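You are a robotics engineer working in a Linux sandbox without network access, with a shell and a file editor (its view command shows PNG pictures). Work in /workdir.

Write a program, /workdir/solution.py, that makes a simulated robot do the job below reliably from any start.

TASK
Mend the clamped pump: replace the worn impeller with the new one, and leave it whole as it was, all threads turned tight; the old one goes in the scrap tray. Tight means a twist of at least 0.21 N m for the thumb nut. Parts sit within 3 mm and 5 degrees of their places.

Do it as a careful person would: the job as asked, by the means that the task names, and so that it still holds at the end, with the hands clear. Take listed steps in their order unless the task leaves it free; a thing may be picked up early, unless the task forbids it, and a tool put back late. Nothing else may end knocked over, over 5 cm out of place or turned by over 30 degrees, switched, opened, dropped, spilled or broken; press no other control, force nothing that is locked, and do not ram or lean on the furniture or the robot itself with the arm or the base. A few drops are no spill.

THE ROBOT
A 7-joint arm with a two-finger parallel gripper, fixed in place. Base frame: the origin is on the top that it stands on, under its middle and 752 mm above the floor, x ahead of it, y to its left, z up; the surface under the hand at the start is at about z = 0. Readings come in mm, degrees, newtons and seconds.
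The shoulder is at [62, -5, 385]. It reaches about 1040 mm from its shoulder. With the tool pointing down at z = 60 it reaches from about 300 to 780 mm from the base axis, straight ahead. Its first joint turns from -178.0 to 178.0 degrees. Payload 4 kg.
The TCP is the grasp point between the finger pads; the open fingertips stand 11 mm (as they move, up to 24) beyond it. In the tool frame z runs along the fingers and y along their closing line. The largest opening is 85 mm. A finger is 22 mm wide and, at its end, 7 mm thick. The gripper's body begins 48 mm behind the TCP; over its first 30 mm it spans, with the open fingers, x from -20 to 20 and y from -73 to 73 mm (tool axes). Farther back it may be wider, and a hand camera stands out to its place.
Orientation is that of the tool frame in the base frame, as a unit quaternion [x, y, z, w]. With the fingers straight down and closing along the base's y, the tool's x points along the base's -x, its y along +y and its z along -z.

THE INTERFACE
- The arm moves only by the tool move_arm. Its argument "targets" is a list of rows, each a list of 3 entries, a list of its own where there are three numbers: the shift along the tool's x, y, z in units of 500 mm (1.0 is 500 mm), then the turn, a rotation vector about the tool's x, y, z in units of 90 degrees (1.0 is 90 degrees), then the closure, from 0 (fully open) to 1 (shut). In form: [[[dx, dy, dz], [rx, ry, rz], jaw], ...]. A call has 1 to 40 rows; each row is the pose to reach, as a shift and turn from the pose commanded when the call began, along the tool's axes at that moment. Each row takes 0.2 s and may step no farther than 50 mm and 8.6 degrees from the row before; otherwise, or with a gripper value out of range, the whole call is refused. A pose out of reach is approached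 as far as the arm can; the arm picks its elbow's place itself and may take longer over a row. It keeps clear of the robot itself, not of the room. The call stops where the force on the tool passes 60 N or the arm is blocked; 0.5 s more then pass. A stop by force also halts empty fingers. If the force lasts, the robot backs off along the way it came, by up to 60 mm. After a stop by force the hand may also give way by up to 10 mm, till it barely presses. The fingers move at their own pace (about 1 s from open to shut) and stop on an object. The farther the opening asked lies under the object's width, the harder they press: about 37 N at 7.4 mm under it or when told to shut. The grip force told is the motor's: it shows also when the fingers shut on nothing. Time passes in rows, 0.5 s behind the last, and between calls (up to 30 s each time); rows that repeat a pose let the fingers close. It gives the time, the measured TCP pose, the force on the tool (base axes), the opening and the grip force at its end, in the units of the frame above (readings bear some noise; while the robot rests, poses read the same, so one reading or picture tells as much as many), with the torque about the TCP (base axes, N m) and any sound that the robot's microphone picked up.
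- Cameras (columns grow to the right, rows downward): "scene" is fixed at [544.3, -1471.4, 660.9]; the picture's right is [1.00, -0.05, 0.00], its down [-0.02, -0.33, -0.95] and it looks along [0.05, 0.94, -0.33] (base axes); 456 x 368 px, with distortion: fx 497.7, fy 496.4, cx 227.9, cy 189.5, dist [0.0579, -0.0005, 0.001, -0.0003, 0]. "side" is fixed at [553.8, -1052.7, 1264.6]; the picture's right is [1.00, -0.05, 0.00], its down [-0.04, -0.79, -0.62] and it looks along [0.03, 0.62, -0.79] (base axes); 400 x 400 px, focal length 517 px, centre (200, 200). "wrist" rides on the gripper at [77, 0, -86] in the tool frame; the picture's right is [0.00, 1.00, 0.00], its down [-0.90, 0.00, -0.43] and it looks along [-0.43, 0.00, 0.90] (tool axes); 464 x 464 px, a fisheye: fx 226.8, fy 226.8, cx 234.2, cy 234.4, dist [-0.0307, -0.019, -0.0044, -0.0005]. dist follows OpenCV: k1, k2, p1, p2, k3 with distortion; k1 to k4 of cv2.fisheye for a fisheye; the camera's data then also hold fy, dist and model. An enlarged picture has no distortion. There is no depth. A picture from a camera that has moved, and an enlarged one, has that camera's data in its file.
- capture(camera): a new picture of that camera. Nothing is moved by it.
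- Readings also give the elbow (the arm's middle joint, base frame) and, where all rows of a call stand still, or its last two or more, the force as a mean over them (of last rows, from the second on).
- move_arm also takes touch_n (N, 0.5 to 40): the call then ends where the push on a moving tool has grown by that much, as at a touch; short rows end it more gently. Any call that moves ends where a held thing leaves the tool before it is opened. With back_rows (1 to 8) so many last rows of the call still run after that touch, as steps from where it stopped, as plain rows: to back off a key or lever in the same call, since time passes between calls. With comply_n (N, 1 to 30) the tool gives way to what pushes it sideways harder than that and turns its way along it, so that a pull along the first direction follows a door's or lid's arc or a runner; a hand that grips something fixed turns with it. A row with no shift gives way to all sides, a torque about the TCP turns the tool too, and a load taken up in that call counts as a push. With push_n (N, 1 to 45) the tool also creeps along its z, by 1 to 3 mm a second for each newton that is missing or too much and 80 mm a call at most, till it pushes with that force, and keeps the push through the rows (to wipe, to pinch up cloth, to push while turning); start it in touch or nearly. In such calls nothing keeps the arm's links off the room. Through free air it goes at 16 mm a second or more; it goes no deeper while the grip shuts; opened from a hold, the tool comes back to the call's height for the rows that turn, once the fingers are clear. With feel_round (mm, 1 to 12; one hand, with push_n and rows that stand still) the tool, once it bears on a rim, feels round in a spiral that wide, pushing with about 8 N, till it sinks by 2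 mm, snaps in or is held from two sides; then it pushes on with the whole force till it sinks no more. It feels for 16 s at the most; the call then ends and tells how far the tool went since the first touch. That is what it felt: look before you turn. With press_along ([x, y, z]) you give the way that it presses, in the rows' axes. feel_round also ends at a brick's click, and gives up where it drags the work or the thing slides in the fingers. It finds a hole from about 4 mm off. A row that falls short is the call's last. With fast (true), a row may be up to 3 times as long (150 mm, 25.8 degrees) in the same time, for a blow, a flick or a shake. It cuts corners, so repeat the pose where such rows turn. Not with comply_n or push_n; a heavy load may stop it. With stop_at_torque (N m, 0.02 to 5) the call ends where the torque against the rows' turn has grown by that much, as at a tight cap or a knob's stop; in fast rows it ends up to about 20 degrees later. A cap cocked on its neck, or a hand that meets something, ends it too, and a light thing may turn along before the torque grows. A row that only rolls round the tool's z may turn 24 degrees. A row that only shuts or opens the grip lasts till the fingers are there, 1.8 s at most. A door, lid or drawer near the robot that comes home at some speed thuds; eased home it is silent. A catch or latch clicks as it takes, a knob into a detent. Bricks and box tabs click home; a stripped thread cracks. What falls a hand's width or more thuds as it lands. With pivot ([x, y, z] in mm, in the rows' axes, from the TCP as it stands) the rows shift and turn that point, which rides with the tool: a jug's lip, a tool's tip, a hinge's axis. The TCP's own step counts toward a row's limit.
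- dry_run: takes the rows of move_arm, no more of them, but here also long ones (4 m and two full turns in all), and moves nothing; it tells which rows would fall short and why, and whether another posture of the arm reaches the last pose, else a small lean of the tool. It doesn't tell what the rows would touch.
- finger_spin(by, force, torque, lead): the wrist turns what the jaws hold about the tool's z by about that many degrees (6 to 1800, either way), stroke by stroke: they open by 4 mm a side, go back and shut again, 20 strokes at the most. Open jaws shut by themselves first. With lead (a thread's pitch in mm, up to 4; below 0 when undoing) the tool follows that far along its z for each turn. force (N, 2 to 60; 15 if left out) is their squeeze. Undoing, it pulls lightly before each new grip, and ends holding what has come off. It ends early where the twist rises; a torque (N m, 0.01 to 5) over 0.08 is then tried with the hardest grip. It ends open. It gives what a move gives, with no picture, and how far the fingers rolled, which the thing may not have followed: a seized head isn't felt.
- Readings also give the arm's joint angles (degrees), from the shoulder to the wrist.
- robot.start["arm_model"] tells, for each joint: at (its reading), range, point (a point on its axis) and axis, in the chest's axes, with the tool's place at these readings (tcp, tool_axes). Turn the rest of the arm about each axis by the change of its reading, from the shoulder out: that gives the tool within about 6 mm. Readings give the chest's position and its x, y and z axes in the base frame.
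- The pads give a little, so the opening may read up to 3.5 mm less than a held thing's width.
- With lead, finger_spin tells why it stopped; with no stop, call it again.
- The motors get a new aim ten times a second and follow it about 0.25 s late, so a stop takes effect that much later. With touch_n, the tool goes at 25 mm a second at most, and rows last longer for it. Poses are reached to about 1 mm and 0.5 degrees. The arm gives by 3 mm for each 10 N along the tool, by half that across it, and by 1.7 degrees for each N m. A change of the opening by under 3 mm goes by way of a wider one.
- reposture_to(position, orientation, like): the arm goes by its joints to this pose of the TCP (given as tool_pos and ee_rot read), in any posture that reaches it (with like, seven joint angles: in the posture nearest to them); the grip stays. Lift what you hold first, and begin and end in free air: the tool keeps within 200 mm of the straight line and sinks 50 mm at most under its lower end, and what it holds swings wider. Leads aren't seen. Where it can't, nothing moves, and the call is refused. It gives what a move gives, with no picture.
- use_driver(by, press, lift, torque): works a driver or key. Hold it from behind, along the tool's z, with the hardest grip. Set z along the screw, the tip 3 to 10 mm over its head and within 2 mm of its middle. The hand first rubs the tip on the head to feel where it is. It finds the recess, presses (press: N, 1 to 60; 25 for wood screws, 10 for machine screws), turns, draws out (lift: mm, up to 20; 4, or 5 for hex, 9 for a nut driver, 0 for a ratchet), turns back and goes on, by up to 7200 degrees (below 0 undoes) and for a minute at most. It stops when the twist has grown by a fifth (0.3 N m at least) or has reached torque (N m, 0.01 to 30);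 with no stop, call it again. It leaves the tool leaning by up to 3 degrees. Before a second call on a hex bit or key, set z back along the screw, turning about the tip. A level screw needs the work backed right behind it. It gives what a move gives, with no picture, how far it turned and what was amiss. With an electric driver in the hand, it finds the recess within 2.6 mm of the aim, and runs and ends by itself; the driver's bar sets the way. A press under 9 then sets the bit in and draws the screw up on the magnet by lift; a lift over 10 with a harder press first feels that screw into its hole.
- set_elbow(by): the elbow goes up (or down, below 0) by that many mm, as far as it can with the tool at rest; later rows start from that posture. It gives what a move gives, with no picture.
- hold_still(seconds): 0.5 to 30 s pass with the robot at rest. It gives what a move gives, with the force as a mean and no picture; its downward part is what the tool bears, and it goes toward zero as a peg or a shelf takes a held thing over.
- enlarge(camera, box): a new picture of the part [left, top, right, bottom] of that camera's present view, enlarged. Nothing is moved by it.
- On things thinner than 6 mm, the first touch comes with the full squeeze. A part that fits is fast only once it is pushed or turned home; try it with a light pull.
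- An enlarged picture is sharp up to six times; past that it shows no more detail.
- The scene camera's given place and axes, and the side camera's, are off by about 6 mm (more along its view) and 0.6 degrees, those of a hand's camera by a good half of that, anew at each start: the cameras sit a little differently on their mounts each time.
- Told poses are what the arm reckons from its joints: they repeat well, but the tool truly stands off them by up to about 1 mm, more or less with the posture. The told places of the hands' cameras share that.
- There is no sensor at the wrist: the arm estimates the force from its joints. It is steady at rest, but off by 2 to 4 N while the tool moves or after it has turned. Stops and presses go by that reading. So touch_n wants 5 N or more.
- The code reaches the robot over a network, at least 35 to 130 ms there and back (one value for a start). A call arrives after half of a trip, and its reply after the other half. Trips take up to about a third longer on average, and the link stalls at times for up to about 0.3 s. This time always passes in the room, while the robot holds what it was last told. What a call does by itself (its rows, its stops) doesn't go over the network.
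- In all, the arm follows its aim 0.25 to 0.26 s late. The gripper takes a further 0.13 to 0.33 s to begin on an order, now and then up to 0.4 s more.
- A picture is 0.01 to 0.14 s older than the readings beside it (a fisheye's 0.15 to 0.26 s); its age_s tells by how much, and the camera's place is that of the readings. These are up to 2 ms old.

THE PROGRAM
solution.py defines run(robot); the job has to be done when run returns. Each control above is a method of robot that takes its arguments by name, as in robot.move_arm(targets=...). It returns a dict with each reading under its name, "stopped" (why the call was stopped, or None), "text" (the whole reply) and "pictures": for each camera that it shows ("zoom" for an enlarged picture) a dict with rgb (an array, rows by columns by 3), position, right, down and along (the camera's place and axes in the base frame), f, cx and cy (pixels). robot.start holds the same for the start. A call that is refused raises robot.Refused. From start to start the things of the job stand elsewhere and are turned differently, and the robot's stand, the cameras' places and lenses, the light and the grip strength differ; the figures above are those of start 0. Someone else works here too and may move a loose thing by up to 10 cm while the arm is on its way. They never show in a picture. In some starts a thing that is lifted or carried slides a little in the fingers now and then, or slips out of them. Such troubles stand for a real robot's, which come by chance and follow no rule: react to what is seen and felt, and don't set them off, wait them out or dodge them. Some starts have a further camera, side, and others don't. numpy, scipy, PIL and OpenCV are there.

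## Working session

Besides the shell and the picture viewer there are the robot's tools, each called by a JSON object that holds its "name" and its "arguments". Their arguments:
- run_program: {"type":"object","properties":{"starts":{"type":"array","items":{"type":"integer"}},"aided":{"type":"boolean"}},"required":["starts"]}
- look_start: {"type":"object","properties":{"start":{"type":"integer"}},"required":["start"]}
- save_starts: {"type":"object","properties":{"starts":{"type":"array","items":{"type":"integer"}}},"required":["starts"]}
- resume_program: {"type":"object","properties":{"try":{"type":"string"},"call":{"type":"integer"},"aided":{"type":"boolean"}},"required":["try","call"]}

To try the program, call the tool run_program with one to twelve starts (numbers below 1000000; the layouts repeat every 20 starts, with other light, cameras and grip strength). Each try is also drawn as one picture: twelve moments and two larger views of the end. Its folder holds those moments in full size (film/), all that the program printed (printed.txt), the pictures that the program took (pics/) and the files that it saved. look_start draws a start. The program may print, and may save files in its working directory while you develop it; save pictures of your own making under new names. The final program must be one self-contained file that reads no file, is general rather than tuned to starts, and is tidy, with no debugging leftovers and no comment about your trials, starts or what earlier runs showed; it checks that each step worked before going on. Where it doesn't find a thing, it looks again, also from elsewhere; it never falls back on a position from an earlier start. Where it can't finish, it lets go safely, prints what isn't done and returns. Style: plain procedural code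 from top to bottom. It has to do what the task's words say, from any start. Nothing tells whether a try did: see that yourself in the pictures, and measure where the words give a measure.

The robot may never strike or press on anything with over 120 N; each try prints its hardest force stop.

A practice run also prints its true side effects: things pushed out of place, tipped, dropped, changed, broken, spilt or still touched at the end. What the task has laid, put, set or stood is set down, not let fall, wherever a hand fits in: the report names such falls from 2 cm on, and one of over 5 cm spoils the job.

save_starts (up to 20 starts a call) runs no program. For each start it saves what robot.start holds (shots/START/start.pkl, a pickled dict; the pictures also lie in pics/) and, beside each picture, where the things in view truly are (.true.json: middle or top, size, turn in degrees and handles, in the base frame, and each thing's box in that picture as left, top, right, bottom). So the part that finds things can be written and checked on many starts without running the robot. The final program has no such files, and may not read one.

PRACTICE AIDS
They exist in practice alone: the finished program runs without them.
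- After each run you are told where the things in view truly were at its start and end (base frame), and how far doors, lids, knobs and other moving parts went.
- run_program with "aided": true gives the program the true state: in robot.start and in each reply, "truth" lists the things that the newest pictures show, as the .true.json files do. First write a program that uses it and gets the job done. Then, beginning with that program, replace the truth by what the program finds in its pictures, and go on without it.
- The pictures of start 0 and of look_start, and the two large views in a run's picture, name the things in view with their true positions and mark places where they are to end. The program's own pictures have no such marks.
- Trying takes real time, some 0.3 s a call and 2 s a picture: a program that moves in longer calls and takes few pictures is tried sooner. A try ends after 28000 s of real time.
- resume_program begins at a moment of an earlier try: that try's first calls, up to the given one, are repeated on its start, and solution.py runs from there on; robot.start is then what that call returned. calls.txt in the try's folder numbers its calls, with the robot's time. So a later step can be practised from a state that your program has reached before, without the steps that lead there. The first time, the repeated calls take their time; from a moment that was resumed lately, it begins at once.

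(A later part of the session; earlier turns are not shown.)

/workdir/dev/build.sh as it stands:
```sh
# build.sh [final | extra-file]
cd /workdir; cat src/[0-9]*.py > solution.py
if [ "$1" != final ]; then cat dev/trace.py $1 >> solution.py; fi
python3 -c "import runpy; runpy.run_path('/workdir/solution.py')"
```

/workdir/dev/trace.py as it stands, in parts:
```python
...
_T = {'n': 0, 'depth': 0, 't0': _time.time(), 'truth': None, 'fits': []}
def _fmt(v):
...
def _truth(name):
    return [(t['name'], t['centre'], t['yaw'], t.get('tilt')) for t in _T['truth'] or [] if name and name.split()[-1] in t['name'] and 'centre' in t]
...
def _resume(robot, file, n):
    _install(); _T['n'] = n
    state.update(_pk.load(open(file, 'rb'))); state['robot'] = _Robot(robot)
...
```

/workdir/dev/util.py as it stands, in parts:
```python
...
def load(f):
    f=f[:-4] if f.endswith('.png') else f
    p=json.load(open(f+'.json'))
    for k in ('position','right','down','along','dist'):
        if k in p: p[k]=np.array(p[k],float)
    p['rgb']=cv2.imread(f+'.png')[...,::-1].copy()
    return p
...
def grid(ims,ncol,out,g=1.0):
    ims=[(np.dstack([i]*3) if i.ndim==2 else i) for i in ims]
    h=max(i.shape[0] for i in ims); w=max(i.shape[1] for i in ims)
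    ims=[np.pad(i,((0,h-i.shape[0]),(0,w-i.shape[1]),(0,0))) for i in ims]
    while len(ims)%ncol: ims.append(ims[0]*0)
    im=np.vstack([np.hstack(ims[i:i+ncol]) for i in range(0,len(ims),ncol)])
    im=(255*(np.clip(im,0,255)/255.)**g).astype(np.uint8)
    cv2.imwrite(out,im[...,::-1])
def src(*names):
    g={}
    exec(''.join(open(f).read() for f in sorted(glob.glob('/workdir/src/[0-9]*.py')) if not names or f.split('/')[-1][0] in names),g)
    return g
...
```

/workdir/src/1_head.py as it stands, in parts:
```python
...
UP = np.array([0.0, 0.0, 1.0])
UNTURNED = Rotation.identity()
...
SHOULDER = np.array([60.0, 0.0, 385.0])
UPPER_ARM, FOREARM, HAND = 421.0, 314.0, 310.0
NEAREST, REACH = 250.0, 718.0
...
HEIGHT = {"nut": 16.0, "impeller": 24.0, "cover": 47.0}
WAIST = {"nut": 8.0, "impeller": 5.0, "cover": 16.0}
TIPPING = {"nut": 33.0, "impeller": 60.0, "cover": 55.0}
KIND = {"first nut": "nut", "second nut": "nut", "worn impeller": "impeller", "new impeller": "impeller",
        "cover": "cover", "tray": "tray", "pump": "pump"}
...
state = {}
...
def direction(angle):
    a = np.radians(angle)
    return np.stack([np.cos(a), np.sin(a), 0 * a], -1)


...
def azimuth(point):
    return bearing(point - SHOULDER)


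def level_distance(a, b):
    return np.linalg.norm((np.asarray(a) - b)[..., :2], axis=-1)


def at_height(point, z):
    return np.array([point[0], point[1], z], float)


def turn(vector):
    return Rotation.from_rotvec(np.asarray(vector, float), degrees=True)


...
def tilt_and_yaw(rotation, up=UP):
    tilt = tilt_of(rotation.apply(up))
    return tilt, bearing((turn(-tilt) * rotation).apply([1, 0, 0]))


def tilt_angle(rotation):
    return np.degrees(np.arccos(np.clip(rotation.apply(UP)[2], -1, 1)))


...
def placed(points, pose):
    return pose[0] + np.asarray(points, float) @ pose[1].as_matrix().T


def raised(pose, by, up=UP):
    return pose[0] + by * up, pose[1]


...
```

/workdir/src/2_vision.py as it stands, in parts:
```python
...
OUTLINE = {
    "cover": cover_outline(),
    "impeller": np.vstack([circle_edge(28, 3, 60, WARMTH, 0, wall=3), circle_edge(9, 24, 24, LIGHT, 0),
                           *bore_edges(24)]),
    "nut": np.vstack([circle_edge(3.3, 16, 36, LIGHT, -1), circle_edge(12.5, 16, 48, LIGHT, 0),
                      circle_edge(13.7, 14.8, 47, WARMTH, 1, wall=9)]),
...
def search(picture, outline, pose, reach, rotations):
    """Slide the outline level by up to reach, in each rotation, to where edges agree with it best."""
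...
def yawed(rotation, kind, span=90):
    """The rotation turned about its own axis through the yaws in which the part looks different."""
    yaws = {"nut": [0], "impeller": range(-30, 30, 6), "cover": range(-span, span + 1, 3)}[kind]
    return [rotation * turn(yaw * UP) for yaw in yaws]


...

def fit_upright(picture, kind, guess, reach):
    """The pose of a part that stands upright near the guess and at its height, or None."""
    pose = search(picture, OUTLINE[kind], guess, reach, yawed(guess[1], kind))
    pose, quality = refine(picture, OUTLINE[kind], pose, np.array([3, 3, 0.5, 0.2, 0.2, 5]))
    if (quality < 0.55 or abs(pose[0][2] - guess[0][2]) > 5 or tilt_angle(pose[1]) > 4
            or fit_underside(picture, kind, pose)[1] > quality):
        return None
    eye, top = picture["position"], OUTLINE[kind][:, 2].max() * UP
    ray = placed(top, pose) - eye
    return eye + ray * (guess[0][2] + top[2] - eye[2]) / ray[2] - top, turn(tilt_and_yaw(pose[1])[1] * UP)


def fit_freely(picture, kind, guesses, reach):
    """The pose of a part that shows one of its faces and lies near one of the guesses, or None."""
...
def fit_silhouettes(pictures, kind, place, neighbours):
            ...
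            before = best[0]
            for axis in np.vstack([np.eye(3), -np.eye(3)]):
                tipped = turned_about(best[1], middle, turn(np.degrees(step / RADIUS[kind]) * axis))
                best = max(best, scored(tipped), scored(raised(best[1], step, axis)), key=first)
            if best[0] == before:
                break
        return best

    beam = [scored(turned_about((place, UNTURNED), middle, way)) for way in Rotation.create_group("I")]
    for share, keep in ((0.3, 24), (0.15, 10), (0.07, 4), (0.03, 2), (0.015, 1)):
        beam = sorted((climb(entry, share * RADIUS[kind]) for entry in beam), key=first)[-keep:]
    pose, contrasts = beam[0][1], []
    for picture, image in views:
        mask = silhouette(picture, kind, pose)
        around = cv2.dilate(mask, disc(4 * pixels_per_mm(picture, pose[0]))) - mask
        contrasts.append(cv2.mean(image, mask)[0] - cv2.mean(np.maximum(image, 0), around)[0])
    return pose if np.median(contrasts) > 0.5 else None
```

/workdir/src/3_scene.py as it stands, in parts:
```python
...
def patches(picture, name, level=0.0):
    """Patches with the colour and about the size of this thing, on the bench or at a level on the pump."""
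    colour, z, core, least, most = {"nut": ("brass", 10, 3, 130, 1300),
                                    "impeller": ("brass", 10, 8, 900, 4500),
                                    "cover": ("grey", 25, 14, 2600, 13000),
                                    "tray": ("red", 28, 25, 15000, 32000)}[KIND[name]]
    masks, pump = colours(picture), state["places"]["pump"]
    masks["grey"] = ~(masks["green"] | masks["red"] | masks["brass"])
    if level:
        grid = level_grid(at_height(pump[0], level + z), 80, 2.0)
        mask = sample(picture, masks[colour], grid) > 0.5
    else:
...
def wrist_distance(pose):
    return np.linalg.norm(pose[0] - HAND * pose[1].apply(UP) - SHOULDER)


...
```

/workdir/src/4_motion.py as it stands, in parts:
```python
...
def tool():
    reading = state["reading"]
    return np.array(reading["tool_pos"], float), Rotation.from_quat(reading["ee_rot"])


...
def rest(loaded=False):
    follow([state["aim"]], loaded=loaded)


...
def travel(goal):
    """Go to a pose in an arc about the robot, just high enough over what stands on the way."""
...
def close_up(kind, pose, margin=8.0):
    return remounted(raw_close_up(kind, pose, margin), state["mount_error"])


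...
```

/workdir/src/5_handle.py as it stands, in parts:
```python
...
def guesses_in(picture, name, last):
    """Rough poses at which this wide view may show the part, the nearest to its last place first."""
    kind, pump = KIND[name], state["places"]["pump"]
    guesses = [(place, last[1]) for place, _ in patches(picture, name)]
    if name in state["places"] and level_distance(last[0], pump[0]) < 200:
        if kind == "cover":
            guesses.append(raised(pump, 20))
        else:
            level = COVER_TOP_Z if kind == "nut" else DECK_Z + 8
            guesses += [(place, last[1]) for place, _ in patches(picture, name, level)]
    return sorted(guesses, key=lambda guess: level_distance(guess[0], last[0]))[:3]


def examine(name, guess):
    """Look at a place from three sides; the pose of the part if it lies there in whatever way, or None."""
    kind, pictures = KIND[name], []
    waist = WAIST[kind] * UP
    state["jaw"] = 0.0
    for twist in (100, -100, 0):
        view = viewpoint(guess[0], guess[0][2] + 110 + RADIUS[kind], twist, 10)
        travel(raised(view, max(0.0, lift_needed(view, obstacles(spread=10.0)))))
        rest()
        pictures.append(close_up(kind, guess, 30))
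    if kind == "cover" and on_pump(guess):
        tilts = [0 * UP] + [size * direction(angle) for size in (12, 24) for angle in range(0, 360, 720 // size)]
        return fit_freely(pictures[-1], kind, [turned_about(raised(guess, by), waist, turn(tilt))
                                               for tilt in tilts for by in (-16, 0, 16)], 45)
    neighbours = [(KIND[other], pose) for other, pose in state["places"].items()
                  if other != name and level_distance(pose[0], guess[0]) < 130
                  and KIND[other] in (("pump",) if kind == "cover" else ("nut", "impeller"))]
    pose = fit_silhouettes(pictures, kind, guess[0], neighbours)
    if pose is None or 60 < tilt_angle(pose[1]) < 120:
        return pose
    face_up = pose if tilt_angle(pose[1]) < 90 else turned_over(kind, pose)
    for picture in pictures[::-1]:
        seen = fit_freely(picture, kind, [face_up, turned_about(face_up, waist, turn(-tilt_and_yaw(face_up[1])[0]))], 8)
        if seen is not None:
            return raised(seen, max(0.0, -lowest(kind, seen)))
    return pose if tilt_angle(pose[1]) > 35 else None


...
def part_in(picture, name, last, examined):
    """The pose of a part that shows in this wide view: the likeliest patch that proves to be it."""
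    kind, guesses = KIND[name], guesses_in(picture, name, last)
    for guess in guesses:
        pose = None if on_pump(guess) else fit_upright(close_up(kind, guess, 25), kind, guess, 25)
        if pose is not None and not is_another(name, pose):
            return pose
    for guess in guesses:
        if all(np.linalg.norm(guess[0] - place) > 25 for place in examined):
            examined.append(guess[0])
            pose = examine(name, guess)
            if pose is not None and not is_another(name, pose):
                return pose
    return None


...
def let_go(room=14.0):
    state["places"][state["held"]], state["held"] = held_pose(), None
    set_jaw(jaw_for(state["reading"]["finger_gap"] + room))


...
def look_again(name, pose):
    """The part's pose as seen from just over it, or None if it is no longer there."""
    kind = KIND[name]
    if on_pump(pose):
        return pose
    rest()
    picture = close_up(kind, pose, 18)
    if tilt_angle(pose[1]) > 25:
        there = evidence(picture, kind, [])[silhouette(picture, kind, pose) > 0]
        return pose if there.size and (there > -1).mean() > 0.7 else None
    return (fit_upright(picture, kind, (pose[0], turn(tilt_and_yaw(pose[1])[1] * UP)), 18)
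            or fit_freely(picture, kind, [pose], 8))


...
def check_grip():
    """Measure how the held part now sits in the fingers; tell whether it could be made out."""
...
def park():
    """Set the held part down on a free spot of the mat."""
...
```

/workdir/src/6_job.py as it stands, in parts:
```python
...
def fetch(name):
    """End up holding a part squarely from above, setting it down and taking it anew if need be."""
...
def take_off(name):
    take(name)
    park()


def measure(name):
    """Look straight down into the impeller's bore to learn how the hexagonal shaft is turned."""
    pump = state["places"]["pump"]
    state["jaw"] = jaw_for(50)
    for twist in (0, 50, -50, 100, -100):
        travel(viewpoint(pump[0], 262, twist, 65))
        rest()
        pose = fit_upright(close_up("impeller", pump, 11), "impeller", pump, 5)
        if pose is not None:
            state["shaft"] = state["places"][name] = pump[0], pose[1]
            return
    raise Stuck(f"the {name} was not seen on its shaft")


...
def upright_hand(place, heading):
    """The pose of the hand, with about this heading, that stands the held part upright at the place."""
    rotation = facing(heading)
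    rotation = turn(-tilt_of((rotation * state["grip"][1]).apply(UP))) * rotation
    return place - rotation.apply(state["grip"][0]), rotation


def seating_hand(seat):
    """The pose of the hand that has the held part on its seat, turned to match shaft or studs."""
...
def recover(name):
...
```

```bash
    raise Stuck(f"the {name} does not go on")


def confirm_seat(name, seat):
    """Draw back, and make sure with the camera that the part sits at the pose."""
    kind = KIND[name]
    state["places"][name] = seat
    rise(35)
    for twist in (None, 60, -60):
        if twist is not None:
            travel(viewpoint(seat[0], 275, twist, 55))
        rest()
        seen = fit_upright(close_up(kind, seat), kind, seat, 6)
        if seen is not None and level_distance(seen[0], seat[0]) < 1.3:
            return
    raise Stuck(f"the {name} is not seated")


def put_on(name):
    """Put the new impeller on its shaft, or the cover on its studs."""
    seat, top_z = (state["places"]["pump"], STUD_TOP_Z) if name == "cover" else (state["shaft"], SHAFT_TOP_Z)
    fetch(name)
    slide_on(seat, top_z, 15)
    let_go()
    confirm_seat(name, seat)


def start_thread(name):
    """Set the held nut on its stud and turn it under a light push until a pull no longer lifts it."""
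    axis, advance = at_height(stud(name), THREAD_Z), PITCH * STROKE / 360
    for push in (1.5, 2.5, 3.5, 3.5):
        slide_on((axis, UNTURNED), STUD_TOP_Z, 10)
        bearing_z, pressed = tool()[0][2], raised(state["aim"], -push)
        follow([pressed] + spiral(pressed, axis, -STROKE, -advance), loaded=True)
        turned = at_height(state["aim"][0], bearing_z - advance), state["aim"][1]
        follow([raised(turned, 4)], loaded=True)
        if tool()[0][2] - turned[0][2] < 2.4:
            follow([turned], loaded=True)
            let_go(11)
            move(nut_hand(name, THREAD_Z - advance, -STROKE / 2))
            return THREAD_Z - advance
        draw_off(STUD_TOP_Z + 12)
        follow(spiral(state["aim"], axis, STROKE, 0.0))
    raise Stuck(f"the {name} does not take its thread")


def tighten(name):
    """Spin the nut home, until a fresh grip meets the twist asked for with hardly any more turning."""
    roll(-present_twist(), False, nut_hand(name, COVER_TOP_Z + 0.5, 0))
    met = False
    for torque in TIGHT_TORQUES:
        reply = use("finger_spin", by=60 if met else 540, lead=PITCH, force=15, torque=torque)
        state["jaw"] = jaw_for(reply["finger_gap"])
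        rolled = re.search(r"fingers rolled: (-?[\d.]+)", reply["text"])
        met = "torque asked for" in reply["text"]
        if met and rolled and abs(float(rolled.group(1))) < 12:
            return
        roll(-present_twist(), False, nut_hand(name, COVER_TOP_Z, 0))
    raise Stuck(f"the {name} does not get tight")


def screw_on(name):
    fetch(name)
    z, advance = start_thread(name), PITCH * STROKE / 360
    while z - advance > COVER_TOP_Z + 0.3:
        roll(STROKE, False, nut_hand(name, z, STROKE / 2))
        z -= advance
        roll(-STROKE, True, nut_hand(name, z, -STROKE / 2))
    tighten(name)
    confirm_seat(name, (at_height(stud(name), COVER_TOP_Z), UNTURNED))


# ---------------------------------------------------------------- the job

def begin(robot):
    state.clear()
    state.update(robot=robot, reading=robot.start, jaw=0.0, held=None, places={}, felt=[], mount_error=np.zeros(6),
                 cells=level_grid(0 * UP, MAP_HALF, CELL), layers=np.arange(0.0, TALLEST, 20.0))
    state["aim"] = tool()
    state["camera"] = labelled(robot.start["pictures"]["wrist"])
    state["filled"] = np.ones((len(state["layers"]), *state["cells"].shape[:2]), bool)
    for picture in robot.start["pictures"].values():
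        carve(picture)


def find(name):
    if name == "pump":
        find_pump()
    else:
        look_for(name)


def recover(name):
    """Get back to empty fingers and a known place for the part, so that its step can begin anew."""
    if state["held"]:
        draw_off(STUD_TOP_Z + 10 if on_pump(held_pose()) else 30)
        park()
    else:
        set_jaw(jaw_for(max(40, state["reading"]["finger_gap"] + 8)))
        rise(40)
        look_for(name)


def carry_out(step, name):
    """Do a step, beginning it anew after a mishap; None if it is done, else what stands in the way."""
    patience, trouble = 10, None
    while patience > 0:
        try:
            if trouble is not None and step not in (find, measure):
                recover(name)
            step(name)
            return None
        except (Slipped, Stuck, state["robot"].Refused) as mishap:
            trouble = str(mishap)
            patience -= 1 if isinstance(mishap, Slipped) else 3
    return trouble


def withdraw():
    """Set down what the hand still holds, and take the hand clear."""
    try:
        if state["held"]:
            recover(state["held"])
        set_jaw(jaw_for(max(40, state["reading"]["finger_gap"])))
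        rise(80, 20.0)
    except (Slipped, Stuck, state["robot"].Refused) as mishap:
        print(f"The hand is not clear: {mishap}.")


def run(robot):
    steps = [(find, "pump"), (find, "new impeller"), (find, "tray"),
             (take_off, "first nut"), (take_off, "second nut"), (take_off, "cover"),
             (measure, "worn impeller"), (scrap, "worn impeller"),
             (put_on, "new impeller"), (put_on, "cover"), (screw_on, "first nut"), (screw_on, "second nut")]
    begin(robot)
    for done, (step, name) in enumerate(steps):
        trouble = carry_out(step, name)
        if trouble is not None:
            left = ", ".join(f"{step.__name__.replace('_', ' ')} the {name}" for step, name in steps[done:])
            print(f"Stopped: {trouble}. Not done: {left}.")
            break
    else:
        print("The pump is whole with its new impeller, and the worn one is in the scrap tray.")
    withdraw()
E
python3 - <<'E'
s=open('/workdir/src/1_head.py').read()
s=s.replace('import cv2\n','import re\n\nimport cv2\n').replace('''GRIPS = {
    "nut": [([0, 0, 11], 27.7,''','''NUT_GRIP_Z, NUT_WIDTH = 11.0, 27.7
GRIPS = {
    "nut": [([0, 0, NUT_GRIP_Z], NUT_WIDTH,''').replace('"""The held part has left the fingers."""','"""The held part has left the fingers or shifted too far in them."""')
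open('/workdir/src/1_head.py','w').write(s)
s=open('/workdir/dev/trace.py').read()
s=s.replace("'find_pump remove_nut remove_cover remove_impeller fit_impeller fit_cover fit_nut recover tighten turn_upright'","'find take_off measure scrap put_on screw_on recover tighten'")
s=s.replace("'look_for pick_up park unscrew lift_off scrap slide_on set_down draw_off start_thread run_down give_up'","'look_for examine pick_up park unscrew slide_on put_down draw_off start_thread confirm_seat withdraw'")
s=s.replace("sits_at free_spot tray_in tray_is_at take_hold resisting_twist","free_spot tray_in tray_is_in_place lies_in_tray take_hold fit_freely fit_silhouettes grasp_for placing_hand guesses_in with_post_behind")
s=s.replace("    globals()[name] = g\n","    g.__name__ = name; globals()[name] = g\n")
s=s.replace("        _pk.dump((picture, kind","        if kind != '?': _pk.dump((picture, kind")
s=s.replace("""        try: r = f(*a, **k)
""","""        if name == 'fit_silhouettes': _pk.dump((a, _T['truth']), open(f"sil_{_T['n']}.pkl", 'wb'))
        try: r = f(*a, **k)
""")
s=s.replace("l.startswith(('!', '= resis', 'CRASH')) or l[:1] not in ' >='][-8:]","l[:1] not in ' >=!' or l.startswith(tuple('! '+n+' ' for n in 'find take_off measure scrap put_on screw_on recover'.split()))][-8:]")
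s+='''    if 'pump' in state:
        state['places']['pump'] = state.pop('pump'); state['camera'] = state.pop('first_picture'); state['felt'] = []
        note_place('pump', with_post_behind(state['places']['pump']))
'''
open('/workdir/dev/trace.py','w').write(s)
E
cd /workdir; cat > dev/res.py <<'E'
def run(robot):
    _resume(robot, '/workdir/runs/016_start1/state_248.pkl', 248)
    try:
        state['places']['second nut']=(np.array([400,-370,0.]),UNTURNED)
        state['places']['first nut']=(np.array([530,-380,0.]),UNTURNED)
        state['places']['new impeller']=(np.array([410,-420,0.]),UNTURNED)
        for n in ('new impeller','first nut'):
            recover(n); fetch(n); park()
    finally: print(' '*2000)
E
bash dev/build.sh dev/res.py; cd dev; python3 t7.py 1 | tail -6
```

```text
nut_down top 0.53 under 0.86 [ 298.93 -335.17    5.59] 180
nut_down top 0.6 under 0.81 [ 298.58 -336.15    5.75] 180
nut_down top 0.53 under 0.84 [ 299.86 -335.3     5.78] 180
nut_down top 0.5 under 0.75 [ 299.27 -336.21    5.56] 179
nut 91 [(0.17, 0.63, 'start5/fit_0260', 'fit_upright'), (0.23, 0.78, 'start3/fit_0218', 'fit_upright'), (0.25, 0.8, 'start3/fit_0273', 'fit_upright'), (0.26, 0.78, 'start3/fit_0322', 'fit_upright'), (0.28, 0.81, 'start3/fit_0270', 'fit_upright'), (0.32, 0.66, 'start6/fit_0128', 'fit_upright')] [0.63, 0.66, 0.69, 0.73, 0.73, 0.73, 0.74, 0.75]
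impeller 70 [(0.23, 0.75, 'start9/fit_0174', 'fit_upright'), (0.25, 0.73, 'start3/fit_0025', 'fit_upright'), (0.26, 0.75, 'start10/fit_0163', 'fit_upright'), (0.28, 0.76, 'start7/fit_0022', 'fit_upright'), (0.29, 0.73, 'start6/fit_0022', 'fit_upright'), (0.3, 0.74, 'start3/fit_0196', 'fit_upright')] [0.67, 0.71, 0.73, 0.73, 0.73, 0.74, 0.74, 0.74]
```

{"name": "resume_program", "arguments": {"try": "016_start1", "call": 248, "aided": true}}

```text
start 1: the program ran to its end; ended at 787 s after 137 calls; force stops 0; side effects: none; picture: runs/018_start1/film.png
truly, at the start (base frame, mm): new impeller middle [676.0, -303.0, 12.0], turned -18.0 degrees; strainer cover middle [484.0, -180.0, 196.0], turned -45.0 degrees; thumb nut middle [446.0, -142.0, 212.0], turned -45.0 degrees; thumb nut middle [523.0, -219.0, 212.0], turned -45.0 degrees; scrap tray top [283.0, 71.0, 4.0], turned -45.0 degrees; submersible pump middle [533.0, 277.0, 140.0], turned -41.0 degrees
truly, at the end (base frame, mm): new impeller middle [441.0, -469.0, 12.0], turned -156.0 degrees; strainer cover middle [529.0, 51.0, 24.0], turned -84.0 degrees; thumb nut middle [530.0, -378.0, 8.0], turned -160.0 degrees; thumb nut middle [400.0, -369.0, 8.0], turned -129.0 degrees; worn impeller middle [320.0, 56.0, 16.0], turned -10.0 degrees; scrap tray top [283.0, 71.0, 4.0], turned -45.0 degrees; leaflet middle [884.0, -103.0, 133.0], turned -57.0 degrees
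row 21: touch
= lower (([530.8 -380.1 26.3] <d -39.0 t0.1,0.4>) 7) -> 0.42
   #384 move_a1 t=785.2 ([531.2 -379.2 26.7] <d -39.2 t0.2,0.3>) F[0.0 -0.5 2.2] Tz-0.09 g41.1/0 q[-30, 67, 19, 70, -23, 48, 15] ez550 hardest press of base, trunk or arm so far: 46 N | stops so far: 4
   #385 move_a4 t=786.6 ([531.0 -379.3 81.8] <d -39.3 t0.2,0.3>) F[-0.3 0.6 1.4] Tz-0.04 g41.1/0 q[-29, 61, 20, 70, -22, 53, 14] ez586 hardest press of base, trunk or arm so far: 46 N | stops so far: 4
= put_down  -> True
```

```bash
cd /workdir && grep -v "^   #\|refine\|= lower\|= grip\|check_grip" runs/018_start1/printed.txt | sed 's/ real=.*//; s/= fit_freely.*->/= fit_freely ->/; s/= fit_upright.*->/= fit_upright ->/; s/= grasp_for.*->/= grasp ->/' | cut -c1-150 | head -90; grep -c "leant\|out of reach" runs/018_start1/printed.txt
```

```text
= with_post_behind (([484.2 -181.2 172.0] <u 135.0 t0.0,0.0>)) -> ([484.2 -181.2 172.0] <u 135.0 t0.0,0.0>)
> recover (new impeller) #248 t=533.5
> look_for (new impeller) #250 t=536.1
= guesses_in (pic252 new impeller ([410.0 -420.0 0.0] <u 0.0 t0.0,0.0>)) -> (([385.8 -424.6 0.0] <u 0.0 t0.0,0.0>))
> examine (new impeller ([385.8 -424.6 0.0] <u 0.0 t0.0,0.0>)) #253 t=536.9
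= fit_silhouettes ((pic256 pic259 pic262) impeller [385.8 -424.6 0.0] ((nut ([400.0 -370.0 0.0] <u 0.0 t0.0,0.0>)))) -> ([391.6 -422.8 16.6] <u 41.7 t
= fit_freely -> ([387.8 -423.3 22.8] <d 47.2 t9.5,-33.5>)
= examine  -> ([387.8 -423.3 25.4] <d 47.2 t9.5,-33.5>)
= look_for  -> ([387.8 -423.3 25.4] <d 47.2 t9.5,-33.5>)
> pick_up (new impeller) #262 t=558.1
= grasp -> (([396.5 -427.8 38.8] <d -4.2 t18.6,26.5>) 55.50)
= grasp -> (([396.5 -427.8 38.8] <d -4.2 t18.6,26.5>) 55.50)
= take_hold (new impeller ([387.8 -423.3 25.4] <d 47.2 t9.5,-33.5>) 55.50) -> True
> draw_off (15.00) #268 t=571.4
> park () #269 t=572.8
= free_spot (new impeller) -> [440.0 -470.0 0.0]
= placing_hand ([440.0 -470.0 0.0]) -> ([433.3 -460.9 42.6] <d -51.0 t-23.4,-18.8>)
> put_down (([433.3 -460.9 42.6] <d -51.0 t-23.4,-18.8>) [440.0 -470.0 0.0]) #270 t=577.3
> look_for (new impeller) #273 t=584.7
= guesses_in (pic276 new impeller ([436.5 -466.6 28.5] <u 68.9 t70.0,56.4>)) -> ()
= guesses_in (pic279 new impeller ([436.5 -466.6 28.5] <u 68.9 t70.0,56.4>)) -> ()
= guesses_in (pic282 new impeller ([436.5 -466.6 28.5] <u 68.9 t70.0,56.4>)) -> ()
= guesses_in (pic285 new impeller ([436.5 -466.6 28.5] <u 68.9 t70.0,56.4>)) -> (([433.8 -502.1 0.0] <u 68.9 t70.0,56.4>))
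> examine (new impeller ([433.8 -502.1 0.0] <u 68.9 t70.0,56.4>)) #286 t=609.9
= fit_silhouettes ((pic289 pic292 pic295) impeller [433.8 -502.1 0.0] ()) -> ([436.8 -464.5 28.2] <d 54.7 t-68.4,-55.9>)
= examine  -> ([436.8 -464.5 28.2] <d 54.7 t-68.4,-55.9>)
= look_for  -> ([436.8 -464.5 28.2] <d 54.7 t-68.4,-55.9>)
= put_down  -> True
> pick_up (new impeller) #295 t=630.5
= grasp -> (([440.9 -469.3 43.8] <d -50.8 t8.7,7.7>) 55.50)
= grasp -> (([440.9 -469.3 43.8] <d -50.8 t8.7,7.7>) 55.50)
= take_hold (new impeller ([436.8 -464.5 28.2] <d 54.7 t-68.4,-55.9>) 55.50) -> True
> draw_off (15.09) #303 t=644.2
> park () #304 t=645.4
= free_spot (new impeller) -> [440.0 -470.0 0.0]
= placing_hand ([440.0 -470.0 0.0]) -> ([428.8 -462.2 27.3] <d -36.0 t-29.3,-40.5>)
> put_down (([428.8 -462.2 27.3] <d -36.0 t-29.3,-40.5>) [440.0 -470.0 0.0]) #306 t=651.1
> look_for (new impeller) #309 t=658.7
= guesses_in (pic312 new impeller ([438.4 -468.6 13.7] <u 39.2 t17.3,23.9>)) -> (([435.0 -468.1 0.0] <u 39.2 t17.3,23.9>))
> examine (new impeller ([435.0 -468.1 0.0] <u 39.2 t17.3,23.9>)) #313 t=663.6
= fit_silhouettes ((pic316 pic319 pic322) impeller [435.0 -468.1 0.0] ((nut ([400.0 -370.0 0.0] <u 0.0 t0.0,0.0>)) (nut ([530.0 -380.0 0.0] <u 0.0 t0.
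= fit_freely -> ([434.9 -467.0 -1.1] <u 22.0 t0.0,0.2>)
= examine  -> ([434.9 -467.0 0.1] <u 22.0 t0.0,0.2>)
= look_for  -> ([434.9 -467.0 0.1] <u 22.0 t0.0,0.2>)
= put_down  -> True
> pick_up (new impeller) #322 t=681.8
= grasp -> (([435.0 -467.0 38.6] <d -53.0 t0.0,0.2>) 19.60)
= fit_upright -> ([435.3 -467.1 0.1] <u 21.8 t0.0,0.0>)
= grasp -> (([435.3 -467.1 38.6] <d -53.2 t-0.0,0.0>) 19.60)
= take_hold (new impeller ([435.3 -467.1 0.1] <u 21.8 t0.0,0.0>) 19.60) -> True
> draw_off (15.10) #328 t=691.1
> park () #329 t=692.5
= free_spot (new impeller) -> [440.0 -470.0 0.0]
= placing_hand ([440.0 -470.0 0.0]) -> ([440.5 -469.8 38.2] <d -51.0 t0.0,-0.3>)
= fit_freely -> ([438.8 -469.3 53.8] <u 23.8 t-0.1,0.4>)
= placing_hand ([440.0 -470.0 0.0]) -> ([440.7 -470.6 39.3] <d -51.0 t-0.0,-0.7>)
> put_down (([440.7 -470.6 39.3] <d -51.0 t-0.0,-0.7>) [440.0 -470.0 0.0]) #333 t=695.6
= put_down  -> True
> recover (first nut) #336 t=703.2
> look_for (first nut) #338 t=706.0
= guesses_in (pic341 first nut ([530.0 -380.0 0.0] <u 0.0 t0.0,0.0>)) -> (([545.0 -368.1 0.0] <u 0.0 t0.0,0.0>))
> examine (first nut ([545.0 -368.1 0.0] <u 0.0 t0.0,0.0>)) #342 t=709.7
= fit_silhouettes ((pic345 pic348 pic351) nut [545.0 -368.1 0.0] ()) -> ([550.6 -361.1 14.1] <u 0.7 t69.5,-56.2>)
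= examine  -> ([550.6 -361.1 14.1] <u 0.7 t69.5,-56.2>)
= look_for  -> ([550.6 -361.1 14.1] <u 0.7 t69.5,-56.2>)
> pick_up (first nut) #351 t=727.9
= grasp -> (([538.2 -378.3 30.4] <d 49.1 t33.4,-21.4>) 27.70)
= grasp -> (([538.2 -378.3 30.4] <d 49.1 t33.4,-21.4>) 27.70)
= take_hold (first nut ([550.6 -361.1 14.1] <u 0.7 t69.5,-56.2>) 27.70) -> True
> draw_off (15.44) #359 t=743.9
> park () #360 t=745.1
= free_spot (first nut) -> [530.0 -380.0 0.0]
= placing_hand ([530.0 -380.0 0.0]) -> ([541.7 -369.5 27.4] <d 33.4 t-32.1,36.7>)
= fit_freely -> ([553.4 -360.3 59.9] <u -9.1 t-2.4,-6.6>)
> put_down (([541.7 -369.5 27.4] <d 33.4 t-32.1,36.7>) [530.0 -380.0 0.0]) #363 t=751.0
= put_down  -> True
> pick_up (first nut) #366 t=759.4
= grasp -> (([530.1 -380.3 27.0] <d -39.2 t-0.0,0.0>) 27.70)
= fit_upright -> ([531.7 -380.3 0.0] <u -12.0 t0.0,0.0>)
= grasp -> (([531.7 -380.3 27.0] <d -42.0 t-0.0,0.0>) 27.70)
= take_hold (first nut ([531.7 -380.3 0.0] <u -12.0 t0.0,0.0>) 27.70) -> True
> draw_off (15.00) #377 t=774.5
> park () #378 t=775.9
= free_spot (first nut) -> [530.0 -380.0 0.0]
= placing_hand ([530.0 -380.0 0.0]) -> ([530.0 -380.3 26.7] <d -39.0 t-0.1,0.0>)
= fit_freely -> ([529.0 -380.8 55.7] <u -9.3 t-0.3,-0.4>)
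= placing_hand ([530.0 -380.0 0.0]) -> ([530.8 -380.1 26.3] <d -39.0 t0.1,0.4>)
> put_down (([530.8 -380.1 26.3] <d -39.0 t0.1,0.4>) [530.0 -380.0 0.0]) #382 t=779.3
= put_down  -> True
                                                                                                                                                      
2
```

```bash
cd /workdir && grep -B1 -A2 "leant\|out of reach" runs/018_start1/printed.txt | cut -c1-420; cd dev; python3 - <<'E'
from util import *
import os
print([f for f in sorted(os.listdir('../runs/018_start1/pics')) if f.endswith('png')][:16])
a,t=pickle.load(open('../runs/018_start1/sil_295.pkl','rb'))
g=src('1','2')
ims=[p['rgb'] for p in a[0]]+[(g['evidence'](p,'impeller',[])*127+128).astype(np.uint8) for p in a[0]]
grid([cv2.resize(i,(330,330)) for i in ims],3,'/tmp/a.png',.7)
E
```

```text
   #305 move_a15 t=649.2 ([429.0 -462.1 82.0] <d -36.2 t-29.3,-40.3>) F[0.8 -2.5 2.1] Tz0.27 g55.2/38 q[-79, 64, -24, 118, 12, -42, 28] ez572 hardest press of base, trunk or arm so far: 46 N | stops so far: 4
   #306 set_el0 t=651.1 ([429.1 -462.5 82.5] <d -36.2 t-29.3,-40.3>) F[1.5 -2.6 3.0] Tz0.17 g55.2/38 q[-64, 60, -3, 119, 25, -48, 2] ez596 out of reach, approached as far as the arm can: row 1 | hardest press of base, trunk or arm so far: 46 N | stops so far: 4
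> put_down (([428.8 -462.2 27.3] <d -36.0 t-29.3,-40.5>) [440.0 -470.0 0.0]) #306 t=651.1 real=301
   #307 move_a22 t=656.1 ([429.2 -462.2 27.1] <d -36.1 t-29.4,-40.6>) F[-0.9 -1.1 0.7] Tz0.15 g55.2/38 q[-63, 69, -2, 116, 24, -53, 4] ez538 hardest press of base, trunk or arm so far: 46 N | stops so far: 4 | stopped in row 22: touch
--
   #352 move_a20 t=734.6 ([519.4 -408.4 72.9] <d 49.0 t33.7,-21.7>) F[0.9 -0.6 3.3] Tz0.03 g43.5/0 q[-75, 89, -62, 44, 27, 78, 95] ez400 hardest press of base, trunk or arm so far: 46 N | stops so far: 4
   #353 set_el0 t=737.3 ([519.5 -408.0 73.0] <d 48.9 t33.6,-21.6>) F[-0.7 -0.1 2.7] Tz-0.04 g43.5/0 q[-63, 78, -13, 45, -24, 77, 116] ez475 out of reach, approached as far as the arm can: row 1 | hardest press of base, trunk or arm so far: 46 N | stops so far: 4
   #354 move_a1 t=738.1 ([519.4 -408.1 73.0] <d 48.9 t33.6,-21.6>) F[-1.2 -0.3 2.4] Tz-0.05 g43.5/0 q[-63, 78, -13, 45, -24, 77, 116] ez475 hardest press of base, trunk or arm so far: 46 N | stops so far: 4
= grasp_for (first nut ([550.6 -361.1 14.1] <u 0.7 t69.5,-56.2>)) -> (([538.2 -378.3 30.4] <d 49.1 t33.4,-21.4>) 27.70)
['292_zoom.png', '296_wrist.png', '297_zoom.png', '301_zoom.png', '304_zoom.png', '307_zoom.png', '310_zoom.png', '322_wrist.png', '325_wrist.png', '328_wrist.png', '332_wrist.png', '333_zoom.png', '336_zoom.png', '339_zoom.png', '342_zoom.png', '345_zoom.png']
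```

View /tmp/a.png

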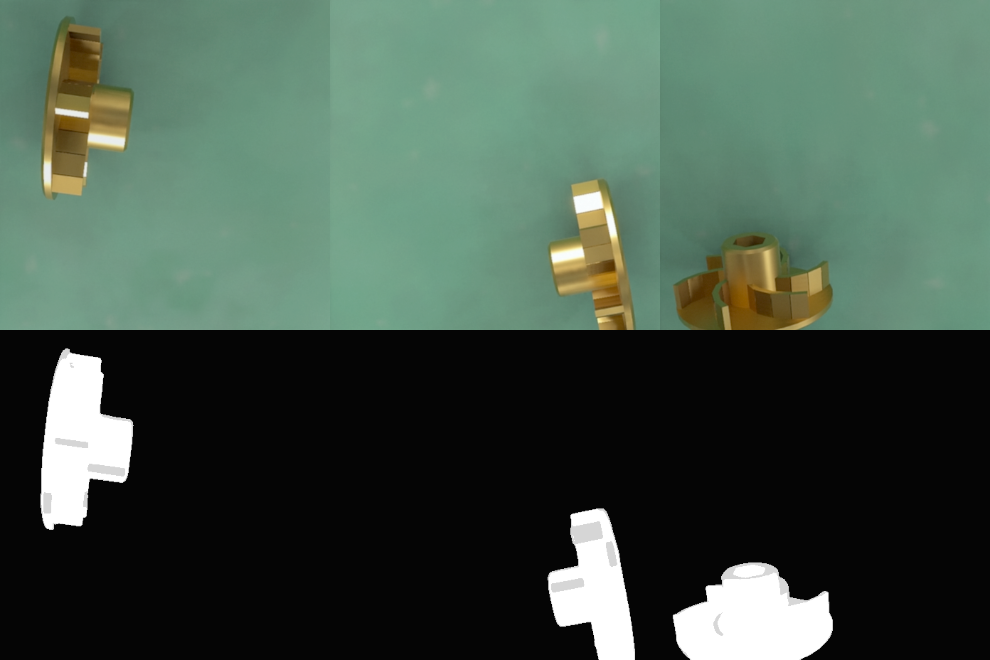

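```bash
cd /workdir && python3 - <<'E'
def sub(f,*pairs):
    s=open(f).read()
    for a,b in zip(pairs[::2],pairs[1::2]):
        assert a in s,a
        s=s.replace(a,b)
    open(f,'w').write(s)
open('dev/ed.py','w').write('''def sub(f,*pairs):
    f='/workdir/src/'+[x for x in __import__('os').listdir('/workdir/src') if x[0]==str(f)][0]
    s=open(f).read()
    for a,b in zip(pairs[::2],pairs[1::2]):
        assert a in s,a
        s=s.replace(a,b)
    open(f,'w').write(s)
''')
sub('src/1_head.py','"impeller": 60.0, "cover": 55.0','"impeller": 55.0, "cover": 55.0')
sub('src/3_scene.py','("brass", 10, 8, 900, 4500)','("brass", 10, 4, 480, 4500)')
sub('src/2_vision.py','''def fit_upright(picture, kind, guess, reach):
    """The pose of a part that stands upright near the guess and at its height, or None."""
    pose = search(picture, OUTLINE[kind], guess, reach, yawed(guess[1], kind))''','''def fit_upright(picture, kind, place, reach):
    """The pose of a part that stands upright near the place and at its height, or None."""
    pose = search(picture, OUTLINE[kind], (place, UNTURNED), reach, yawed(UNTURNED, kind))''',
"abs(pose[0][2] - guess[0][2]) > 5","abs(pose[0][2] - place[2]) > 5","(guess[0][2] + top[2] - eye[2])","(place[2] + top[2] - eye[2])")
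sub('src/5_handle.py',"(place, last[1])","(place, UNTURNED)","close_up(kind, guess, 25), kind, guess, 25)","close_up(kind, guess, 25), kind, guess[0], 25)",
'''    return (fit_upright(picture, kind, (pose[0], turn(tilt_and_yaw(pose[1])[1] * UP)), 18)
            or fit_freely(picture, kind, [pose], 8))''','''    return fit_upright(picture, kind, pose[0], 18) or fit_freely(picture, kind, [pose], 8)''',
"close_up(kind, guess, 30)","close_up(kind, guess, 40)")
sub('src/6_job.py','"impeller", pump, 5)','"impeller", pump[0], 5)',"kind, seat, 6)","kind, seat[0], 6)")
E
cat > dev/stage.py <<'E'

def dump():
    _pk.dump({k: v for k, v in state.items() if k != 'robot'}, open(f"state_{_T['n']}.pkl", 'wb')); print('DUMP',_T['n'])
def drop(name, local, z, twist=0):
    "practice only: let the part fall over the pump, then recover it"
    try:
        fetch(name); check_grip()
        p = at_height(placed([*local, 0], state['places']['pump']), z)
        h = seating_hand((p, state['places']['pump'][1]*turn(twist*UP))) if name=='cover' else upright_hand(p, azimuth(p)+twist)
        travel(h); rest(); let_go(8)
        state['places'][name] = at_height(tool()[0], 0), UNTURNED
        state['robot'].capture(camera='wrist'); print('DROPPED', name, local, _truth(name)); dump()
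        recover(name); print('FOUND', _fmt(placed(HEIGHT[KIND[name]]/2*UP,state['places'][name])), round(tilt_angle(state['places'][name][1])), _truth(name))
        take_off(name)
    except Exception:
        import traceback; print('FAILED', traceback.format_exc()); raise
E
cat > dev/res.py <<'E'
def run(robot):
    _resume(robot, '/workdir/runs/017_start1/state_234.pkl', 234)
    try:
        state['places']['second nut']=(np.array([290,-340,0.]),UNTURNED)
        state['places']['cover']=(np.array([430,-410,0.]),UNTURNED)
        recover('cover'); recover('second nut'); fetch('second nut'); park(); dump()
        drop('new impeller',(0,22),225)
        drop('new impeller',(20,48),240)
        drop('cover',(0,14),228)
        drop('cover',(10,52),245)
    finally: print(' '*2000)
E
cat > dev/sum.sh <<'E'
grep -v "^   #\|refine\|= lower\|= grip\|check_grip\|draw_off\|free_spot\|= put_down\|= look_for\|> park" $1 | sed 's/ real=.*//; s/= \(fit_freely\|fit_upright\|grasp_for\|fit_silhouettes\|guesses_in\|take_hold\|placing_hand\).*->/= \1 ->/' | cut -c1-${2:-150}
E
bash dev/build.sh "dev/stage.py dev/res.py"
```

```text
(no output)
```

{"name": "resume_program", "arguments": {"try": "017_start1", "call": 234, "aided": true}}

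```text
start 1: the program crashed; ended at 585 s after 45 calls; force stops 0; side effects: none; picture: runs/019_start1/film.png
truly, at the start (base frame, mm): new impeller middle [676.0, -303.0, 12.0], turned -18.0 degrees; strainer cover middle [484.0, -180.0, 196.0], turned -45.0 degrees; thumb nut middle [446.0, -142.0, 212.0], turned -45.0 degrees; thumb nut middle [523.0, -219.0, 212.0], turned -45.0 degrees; scrap tray top [283.0, 71.0, 4.0], turned -45.0 degrees; submersible pump middle [533.0, 277.0, 140.0], turned -41.0 degrees
truly, at the end (base frame, mm): new impeller middle [676.0, -303.0, 12.0], turned -18.0 degrees; strainer cover middle [519.0, -332.0, 24.0], turned 131.0 degrees; thumb nut middle [640.0, -398.0, 8.0], turned -131.0 degrees; thumb nut middle [302.0, -319.0, 14.0], turned 37.0 degrees; worn impeller middle [320.0, 56.0, 16.0], turned -10.0 degrees; scrap tray top [283.0, 71.0, 4.0], turned -45.0 degrees; scrap tray middle [283.0, 71.0, 18.0], turned -45.0 degrees
                                                                                                                                                                                                                                                                                                                                                                                                                                                                                                                                                                                                                                                                                                                                                                                                                                                                                                                                                                                                                                                                                                                                                                                                                                                                                                                                                                                                                        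                                                                                                                                                                           
Traceback (most recent call last):
  File "solution.py", line 1695, in run
    recover('cover'); recover('second nut'); fetch('second nut'); park(); dump()
                                             ~~~~~^^^^^^^^^^^^^^
  File "solution.py", line 1359, in fetch
    take(name)
    ~~~~^^^^^^
  File "solution.py", line 1353, in take
    pick_up(name)
    ~~~~~~~^^^^^^
  File "solution.py", line 1620, in g
    try: r = f(*a, **k)
             ~^^^^^^^^^
  File "solution.py", line 1201, in pick_up
    travel(raised(grasp, 55, -grasp[1].apply(UP)))
    ~~~~~~^^^^^^^^^^^^^^^^^^^^^^^^^^^^^^^^^^^^^^^^
  File "solution.py", line 875, in travel
    raise Stuck("the arm was stopped on its way")
<run_path>.Stuck: the arm was stopped on its way
```

```bash
cd /workdir; grep "DROPPED\|FOUND\|DUMP\|FAILED\|^!\|leant" runs/019_start1/printed.txt | cut -c1-250
```

```text
! pick_up Stuck the arm was stopped on its way
```

```bash
cd /workdir; bash dev/sum.sh runs/019_start1/printed.txt | head -40; grep "^   #" runs/019_start1/printed.txt | tail -2 | cut -c1-400
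```

```text
= with_post_behind (([484.2 -181.2 172.0] <u 135.0 t0.0,0.0>)) -> ([484.2 -181.2 172.0] <u 135.0 t0.0,0.0>)
> recover (cover) #234 t=501.9
> look_for (cover) #236 t=504.4
= guesses_in -> (([519.0 -332.7 0.0] <u 0.0 t0.0,0.0>) ([586.1 -117.8 0.0] <u 0.0 t0.0,0.0>))
= fit_upright -> ([518.5 -333.0 -0.0] <u -49.3 t0.0,0.0>)
> recover (second nut) #239 t=505.2
> look_for (second nut) #241 t=508.3
= guesses_in -> (([300.3 -335.5 0.0] <u 0.0 t0.0,0.0>))
> examine (second nut ([300.3 -335.5 0.0] <u 0.0 t0.0,0.0>)) #244 t=509.1
= fit_silhouettes -> ([299.2 -335.9 0.0] <u 33.5 t0.0,0.0>)
= fit_freely -> ([299.0 -335.3 14.3] <d 33.5 t-0.1,-0.2>)
= examine  -> ([299.0 -335.3 15.6] <d 33.5 t-0.1,-0.2>)
> pick_up (second nut) #253 t=530.9
= grasp_for -> (([298.2 -321.5 23.6] <d -86.6 t-60.0,-3.8>) 27.70)
= grasp_for -> (([298.2 -321.5 23.6] <d -86.6 t-60.0,-3.8>) 27.70)
= take_hold -> True
= placing_hand -> ([309.9 -332.7 27.4] <d -53.1 t24.0,18.1>)
> put_down (([309.9 -332.7 27.4] <d -53.1 t24.0,18.1>) [300.0 -320.0 0.0]) #262 t=550.1
> look_for (second nut) #265 t=557.7
= guesses_in -> (([302.3 -318.8 0.0] <u 0.0 t0.0,0.0>))
> examine (second nut ([302.3 -318.8 0.0] <u 0.0 t0.0,0.0>)) #269 t=561.5
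= fit_silhouettes -> ([307.0 -326.6 13.6] <u 88.3 t-70.2,-54.0>)
= examine  -> ([307.0 -326.6 13.6] <u 88.3 t-70.2,-54.0>)
> pick_up (second nut) #278 t=579.6
= grasp_for -> (([297.7 -304.7 37.9] <d -35.0 t-56.2,-11.0>) 27.70)
! pick_up Stuck the arm was stopped on its way
                                                                                                                                                      
Traceback (most recent call last):
  File "solution.py", line 1695, in run
    recover('cover'); recover('second nut'); fetch('second nut'); park(); dump()
                                             ~~~~~^^^^^^^^^^^^^^
  File "solution.py", line 1359, in fetch
    take(name)
    ~~~~^^^^^^
  File "solution.py", line 1353, in take
    pick_up(name)
```

```bash
cd /workdir/dev && python3 - <<'E'
from ed import sub
sub(3,'''def wrist_distance(pose):
    return np.linalg.norm(pose[0] - HAND * pose[1].apply(UP) - SHOULDER)


def within_reach(pose):
    """The pose, leaning outward as much as the arm needs to get there."""
    for _ in range(60):
        if wrist_distance(pose) <= REACH:
            break
        pose = pose[0], turn(direction(azimuth(pose[0]) - 90.0)) * pose[1]
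    return pose
''','''def overreach(pose):
    """1 if the wrist would be too far from the shoulder, -1 if too near, else 0."""
    wrist = pose[0] - HAND * pose[1].apply(UP)
    return int(np.linalg.norm(wrist - SHOULDER) > REACH) - int(level_distance(wrist, SHOULDER) < NEAREST)


def within_reach(pose):
    """The pose, leaning outward or inward as much as the arm needs to get there."""
    for _ in range(60):
        if not overreach(pose):
            break
        pose = pose[0], turn(overreach(pose) * direction(azimuth(pose[0]) - 90.0)) * pose[1]
    return pose
''',"or not NEAREST < wrist_distance(pose) <= REACH:","or overreach(pose) or overreach(raised(pose, -40, pose[1].apply(UP))):",
"0.3 * lean +","lean ** 2 / 90 +")
sub(5,"2 * TIPPING[kind]","3 * TIPPING[kind]",'''            rotation = within_reach((place + 10 * direction(azimuth(place)), rotation))[1]
''','''            for out in (-15, 15):
                rotation = within_reach((place + out * direction(azimuth(place)), rotation))[1]
''')
E
cd ..; bash dev/build.sh "dev/stage.py dev/res.py"
```

```text
(no output)
```

{"name": "resume_program", "arguments": {"try": "017_start1", "call": 234, "aided": true}}

```text
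start 1: the program crashed; ended at 739 s after 136 calls; force stops 0; side effects: none; picture: runs/020_start1/film.png
truly, at the start (base frame, mm): new impeller middle [676.0, -303.0, 12.0], turned -18.0 degrees; strainer cover middle [484.0, -180.0, 196.0], turned -45.0 degrees; thumb nut middle [446.0, -142.0, 212.0], turned -45.0 degrees; thumb nut middle [523.0, -219.0, 212.0], turned -45.0 degrees; scrap tray top [283.0, 71.0, 4.0], turned -45.0 degrees; submersible pump middle [533.0, 277.0, 140.0], turned -41.0 degrees
truly, at the end (base frame, mm): new impeller middle [1002.0, -414.0, 28.0], turned 12.0 degrees; strainer cover middle [519.0, -332.0, 24.0], turned 131.0 degrees; thumb nut middle [640.0, -398.0, 8.0], turned -131.0 degrees; thumb nut middle [320.0, -339.0, 8.0], turned -13.0 degrees; worn impeller middle [320.0, 56.0, 16.0], turned -10.0 degrees; scrap tray top [283.0, 71.0, 4.0], turned -45.0 degrees
                                                                                                                                                                                                                                                                                                                                                                                                                                                                                                                                                                                                                                                                                                                                                                                                                                                                                                                                                                                                                                                                                                                                                                                                                                                                                                                                                                                                                                                                                            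                                                                                             
Traceback (most recent call last):
  File "solution.py", line 1699, in run
    drop('new impeller',(0,22),225)
    ~~~~^^^^^^^^^^^^^^^^^^^^^^^^^^^
  File "solution.py", line 1689, in drop
    recover(name); print('FOUND', _fmt(placed(HEIGHT[KIND[name]]/2*UP,state['places'][name])), round(tilt_angle(state['places'][name][1])), _truth(name))
    ~~~~~~~^^^^^^
  File "solution.py", line 1623, in g
    try: r = f(*a, **k)
             ~^^^^^^^^^
  File "solution.py", line 1556, in recover
    look_for(name)
    ~~~~~~~~^^^^^^
  File "solution.py", line 1623, in g
    try: r = f(*a, **k)
             ~^^^^^^^^^
  File "solution.py", line 1123, in look_for
    raise Stuck(f"the {name} was not found")
<run_path>.Stuck: the new impeller was not found
```

```bash
cd /workdir; grep "DROPPED\|FOUND\|DUMP\|FAILED\|^!\|leant" runs/020_start1/printed.txt | cut -c1-250
```

```text
DUMP 311
DROPPED new impeller (0, 22) [('new impeller', [457.0, -420.0, 25.0], 49.0, 118), ('worn impeller', [320.0, 56.0, 16.0], -10.0, 0)]
DUMP 329
! look_for Stuck the new impeller was not found
! recover Stuck the new impeller was not found
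FAILED Traceback (most recent call last):
    recover(name); print('FOUND', _fmt(placed(HEIGHT[KIND[name]]/2*UP,state['places'][name])), round(tilt_angle(state['places'][name][1])), _truth(name))
    recover(name); print('FOUND', _fmt(placed(HEIGHT[KIND[name]]/2*UP,state['places'][name])), round(tilt_angle(state['places'][name][1])), _truth(name))
```

```bash
cd /workdir/dev && python3 - <<'E'
from ed import sub
sub(3,"SHOULDER) < 950","SHOULDER) < 985")
E
cd ..; cat > dev/res.py <<'E'
def run(robot):
    _resume(robot, '/workdir/runs/020_start1/state_311.pkl', 311)
    try:
        drop('new impeller',(0,37),180)
        drop('new impeller',(3,11),196)
        drop('cover',(0,9),220)
        drop('cover',(12,20),222)
        drop('cover',(10,52),225)
    finally: print(' '*2000)
E
sed -i "s/import traceback; print('FAILED', traceback.format_exc()); raise/import traceback; print('FAILED', traceback.format_exc())/" dev/stage.py
bash dev/build.sh "dev/stage.py dev/res.py"
```

```text
(no output)
```

{"name": "resume_program", "arguments": {"try": "020_start1", "call": 311, "aided": true}}

```text
start 1: the program ran to its end; ended at 896 s after 146 calls; force stops 0; side effects: none; picture: runs/021_start1/film.png
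truly, at the start (base frame, mm): new impeller middle [676.0, -303.0, 12.0], turned -18.0 degrees; strainer cover middle [484.0, -180.0, 196.0], turned -45.0 degrees; thumb nut middle [446.0, -142.0, 212.0], turned -45.0 degrees; thumb nut middle [523.0, -219.0, 212.0], turned -45.0 degrees; scrap tray top [283.0, 71.0, 4.0], turned -45.0 degrees; submersible pump middle [533.0, 277.0, 140.0], turned -41.0 degrees
truly, at the end (base frame, mm): new impeller middle [490.0, 31.0, 12.0], turned -41.0 degrees; strainer cover middle [473.0, -191.0, 226.0], turned 135.0 degrees; thumb nut middle [640.0, -398.0, 8.0], turned -131.0 degrees; thumb nut middle [320.0, -339.0, 8.0], turned -13.0 degrees; worn impeller middle [320.0, 56.0, 16.0], turned -10.0 degrees; scrap tray top [283.0, 71.0, 4.0], turned -45.0 degrees
ry: r = f(*a, **k)
             ~^^^^^^^^^
  File "solution.py", line 1201, in pick_up
    grasp, width = grasp_for(name, pose)
                   ~~~~~~~~~^^^^^^^^^^^^
  File "solution.py", line 1623, in g
    try: r = f(*a, **k)
             ~^^^^^^^^^
  File "solution.py", line 1146, in grasp_for
    return best_hand(options, floor, name)
  File "solution.py", line 713, in best_hand
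    raise Stuck("the hand has no room or reach there")
<run_path>.Stuck: the hand has no room or reach there
```

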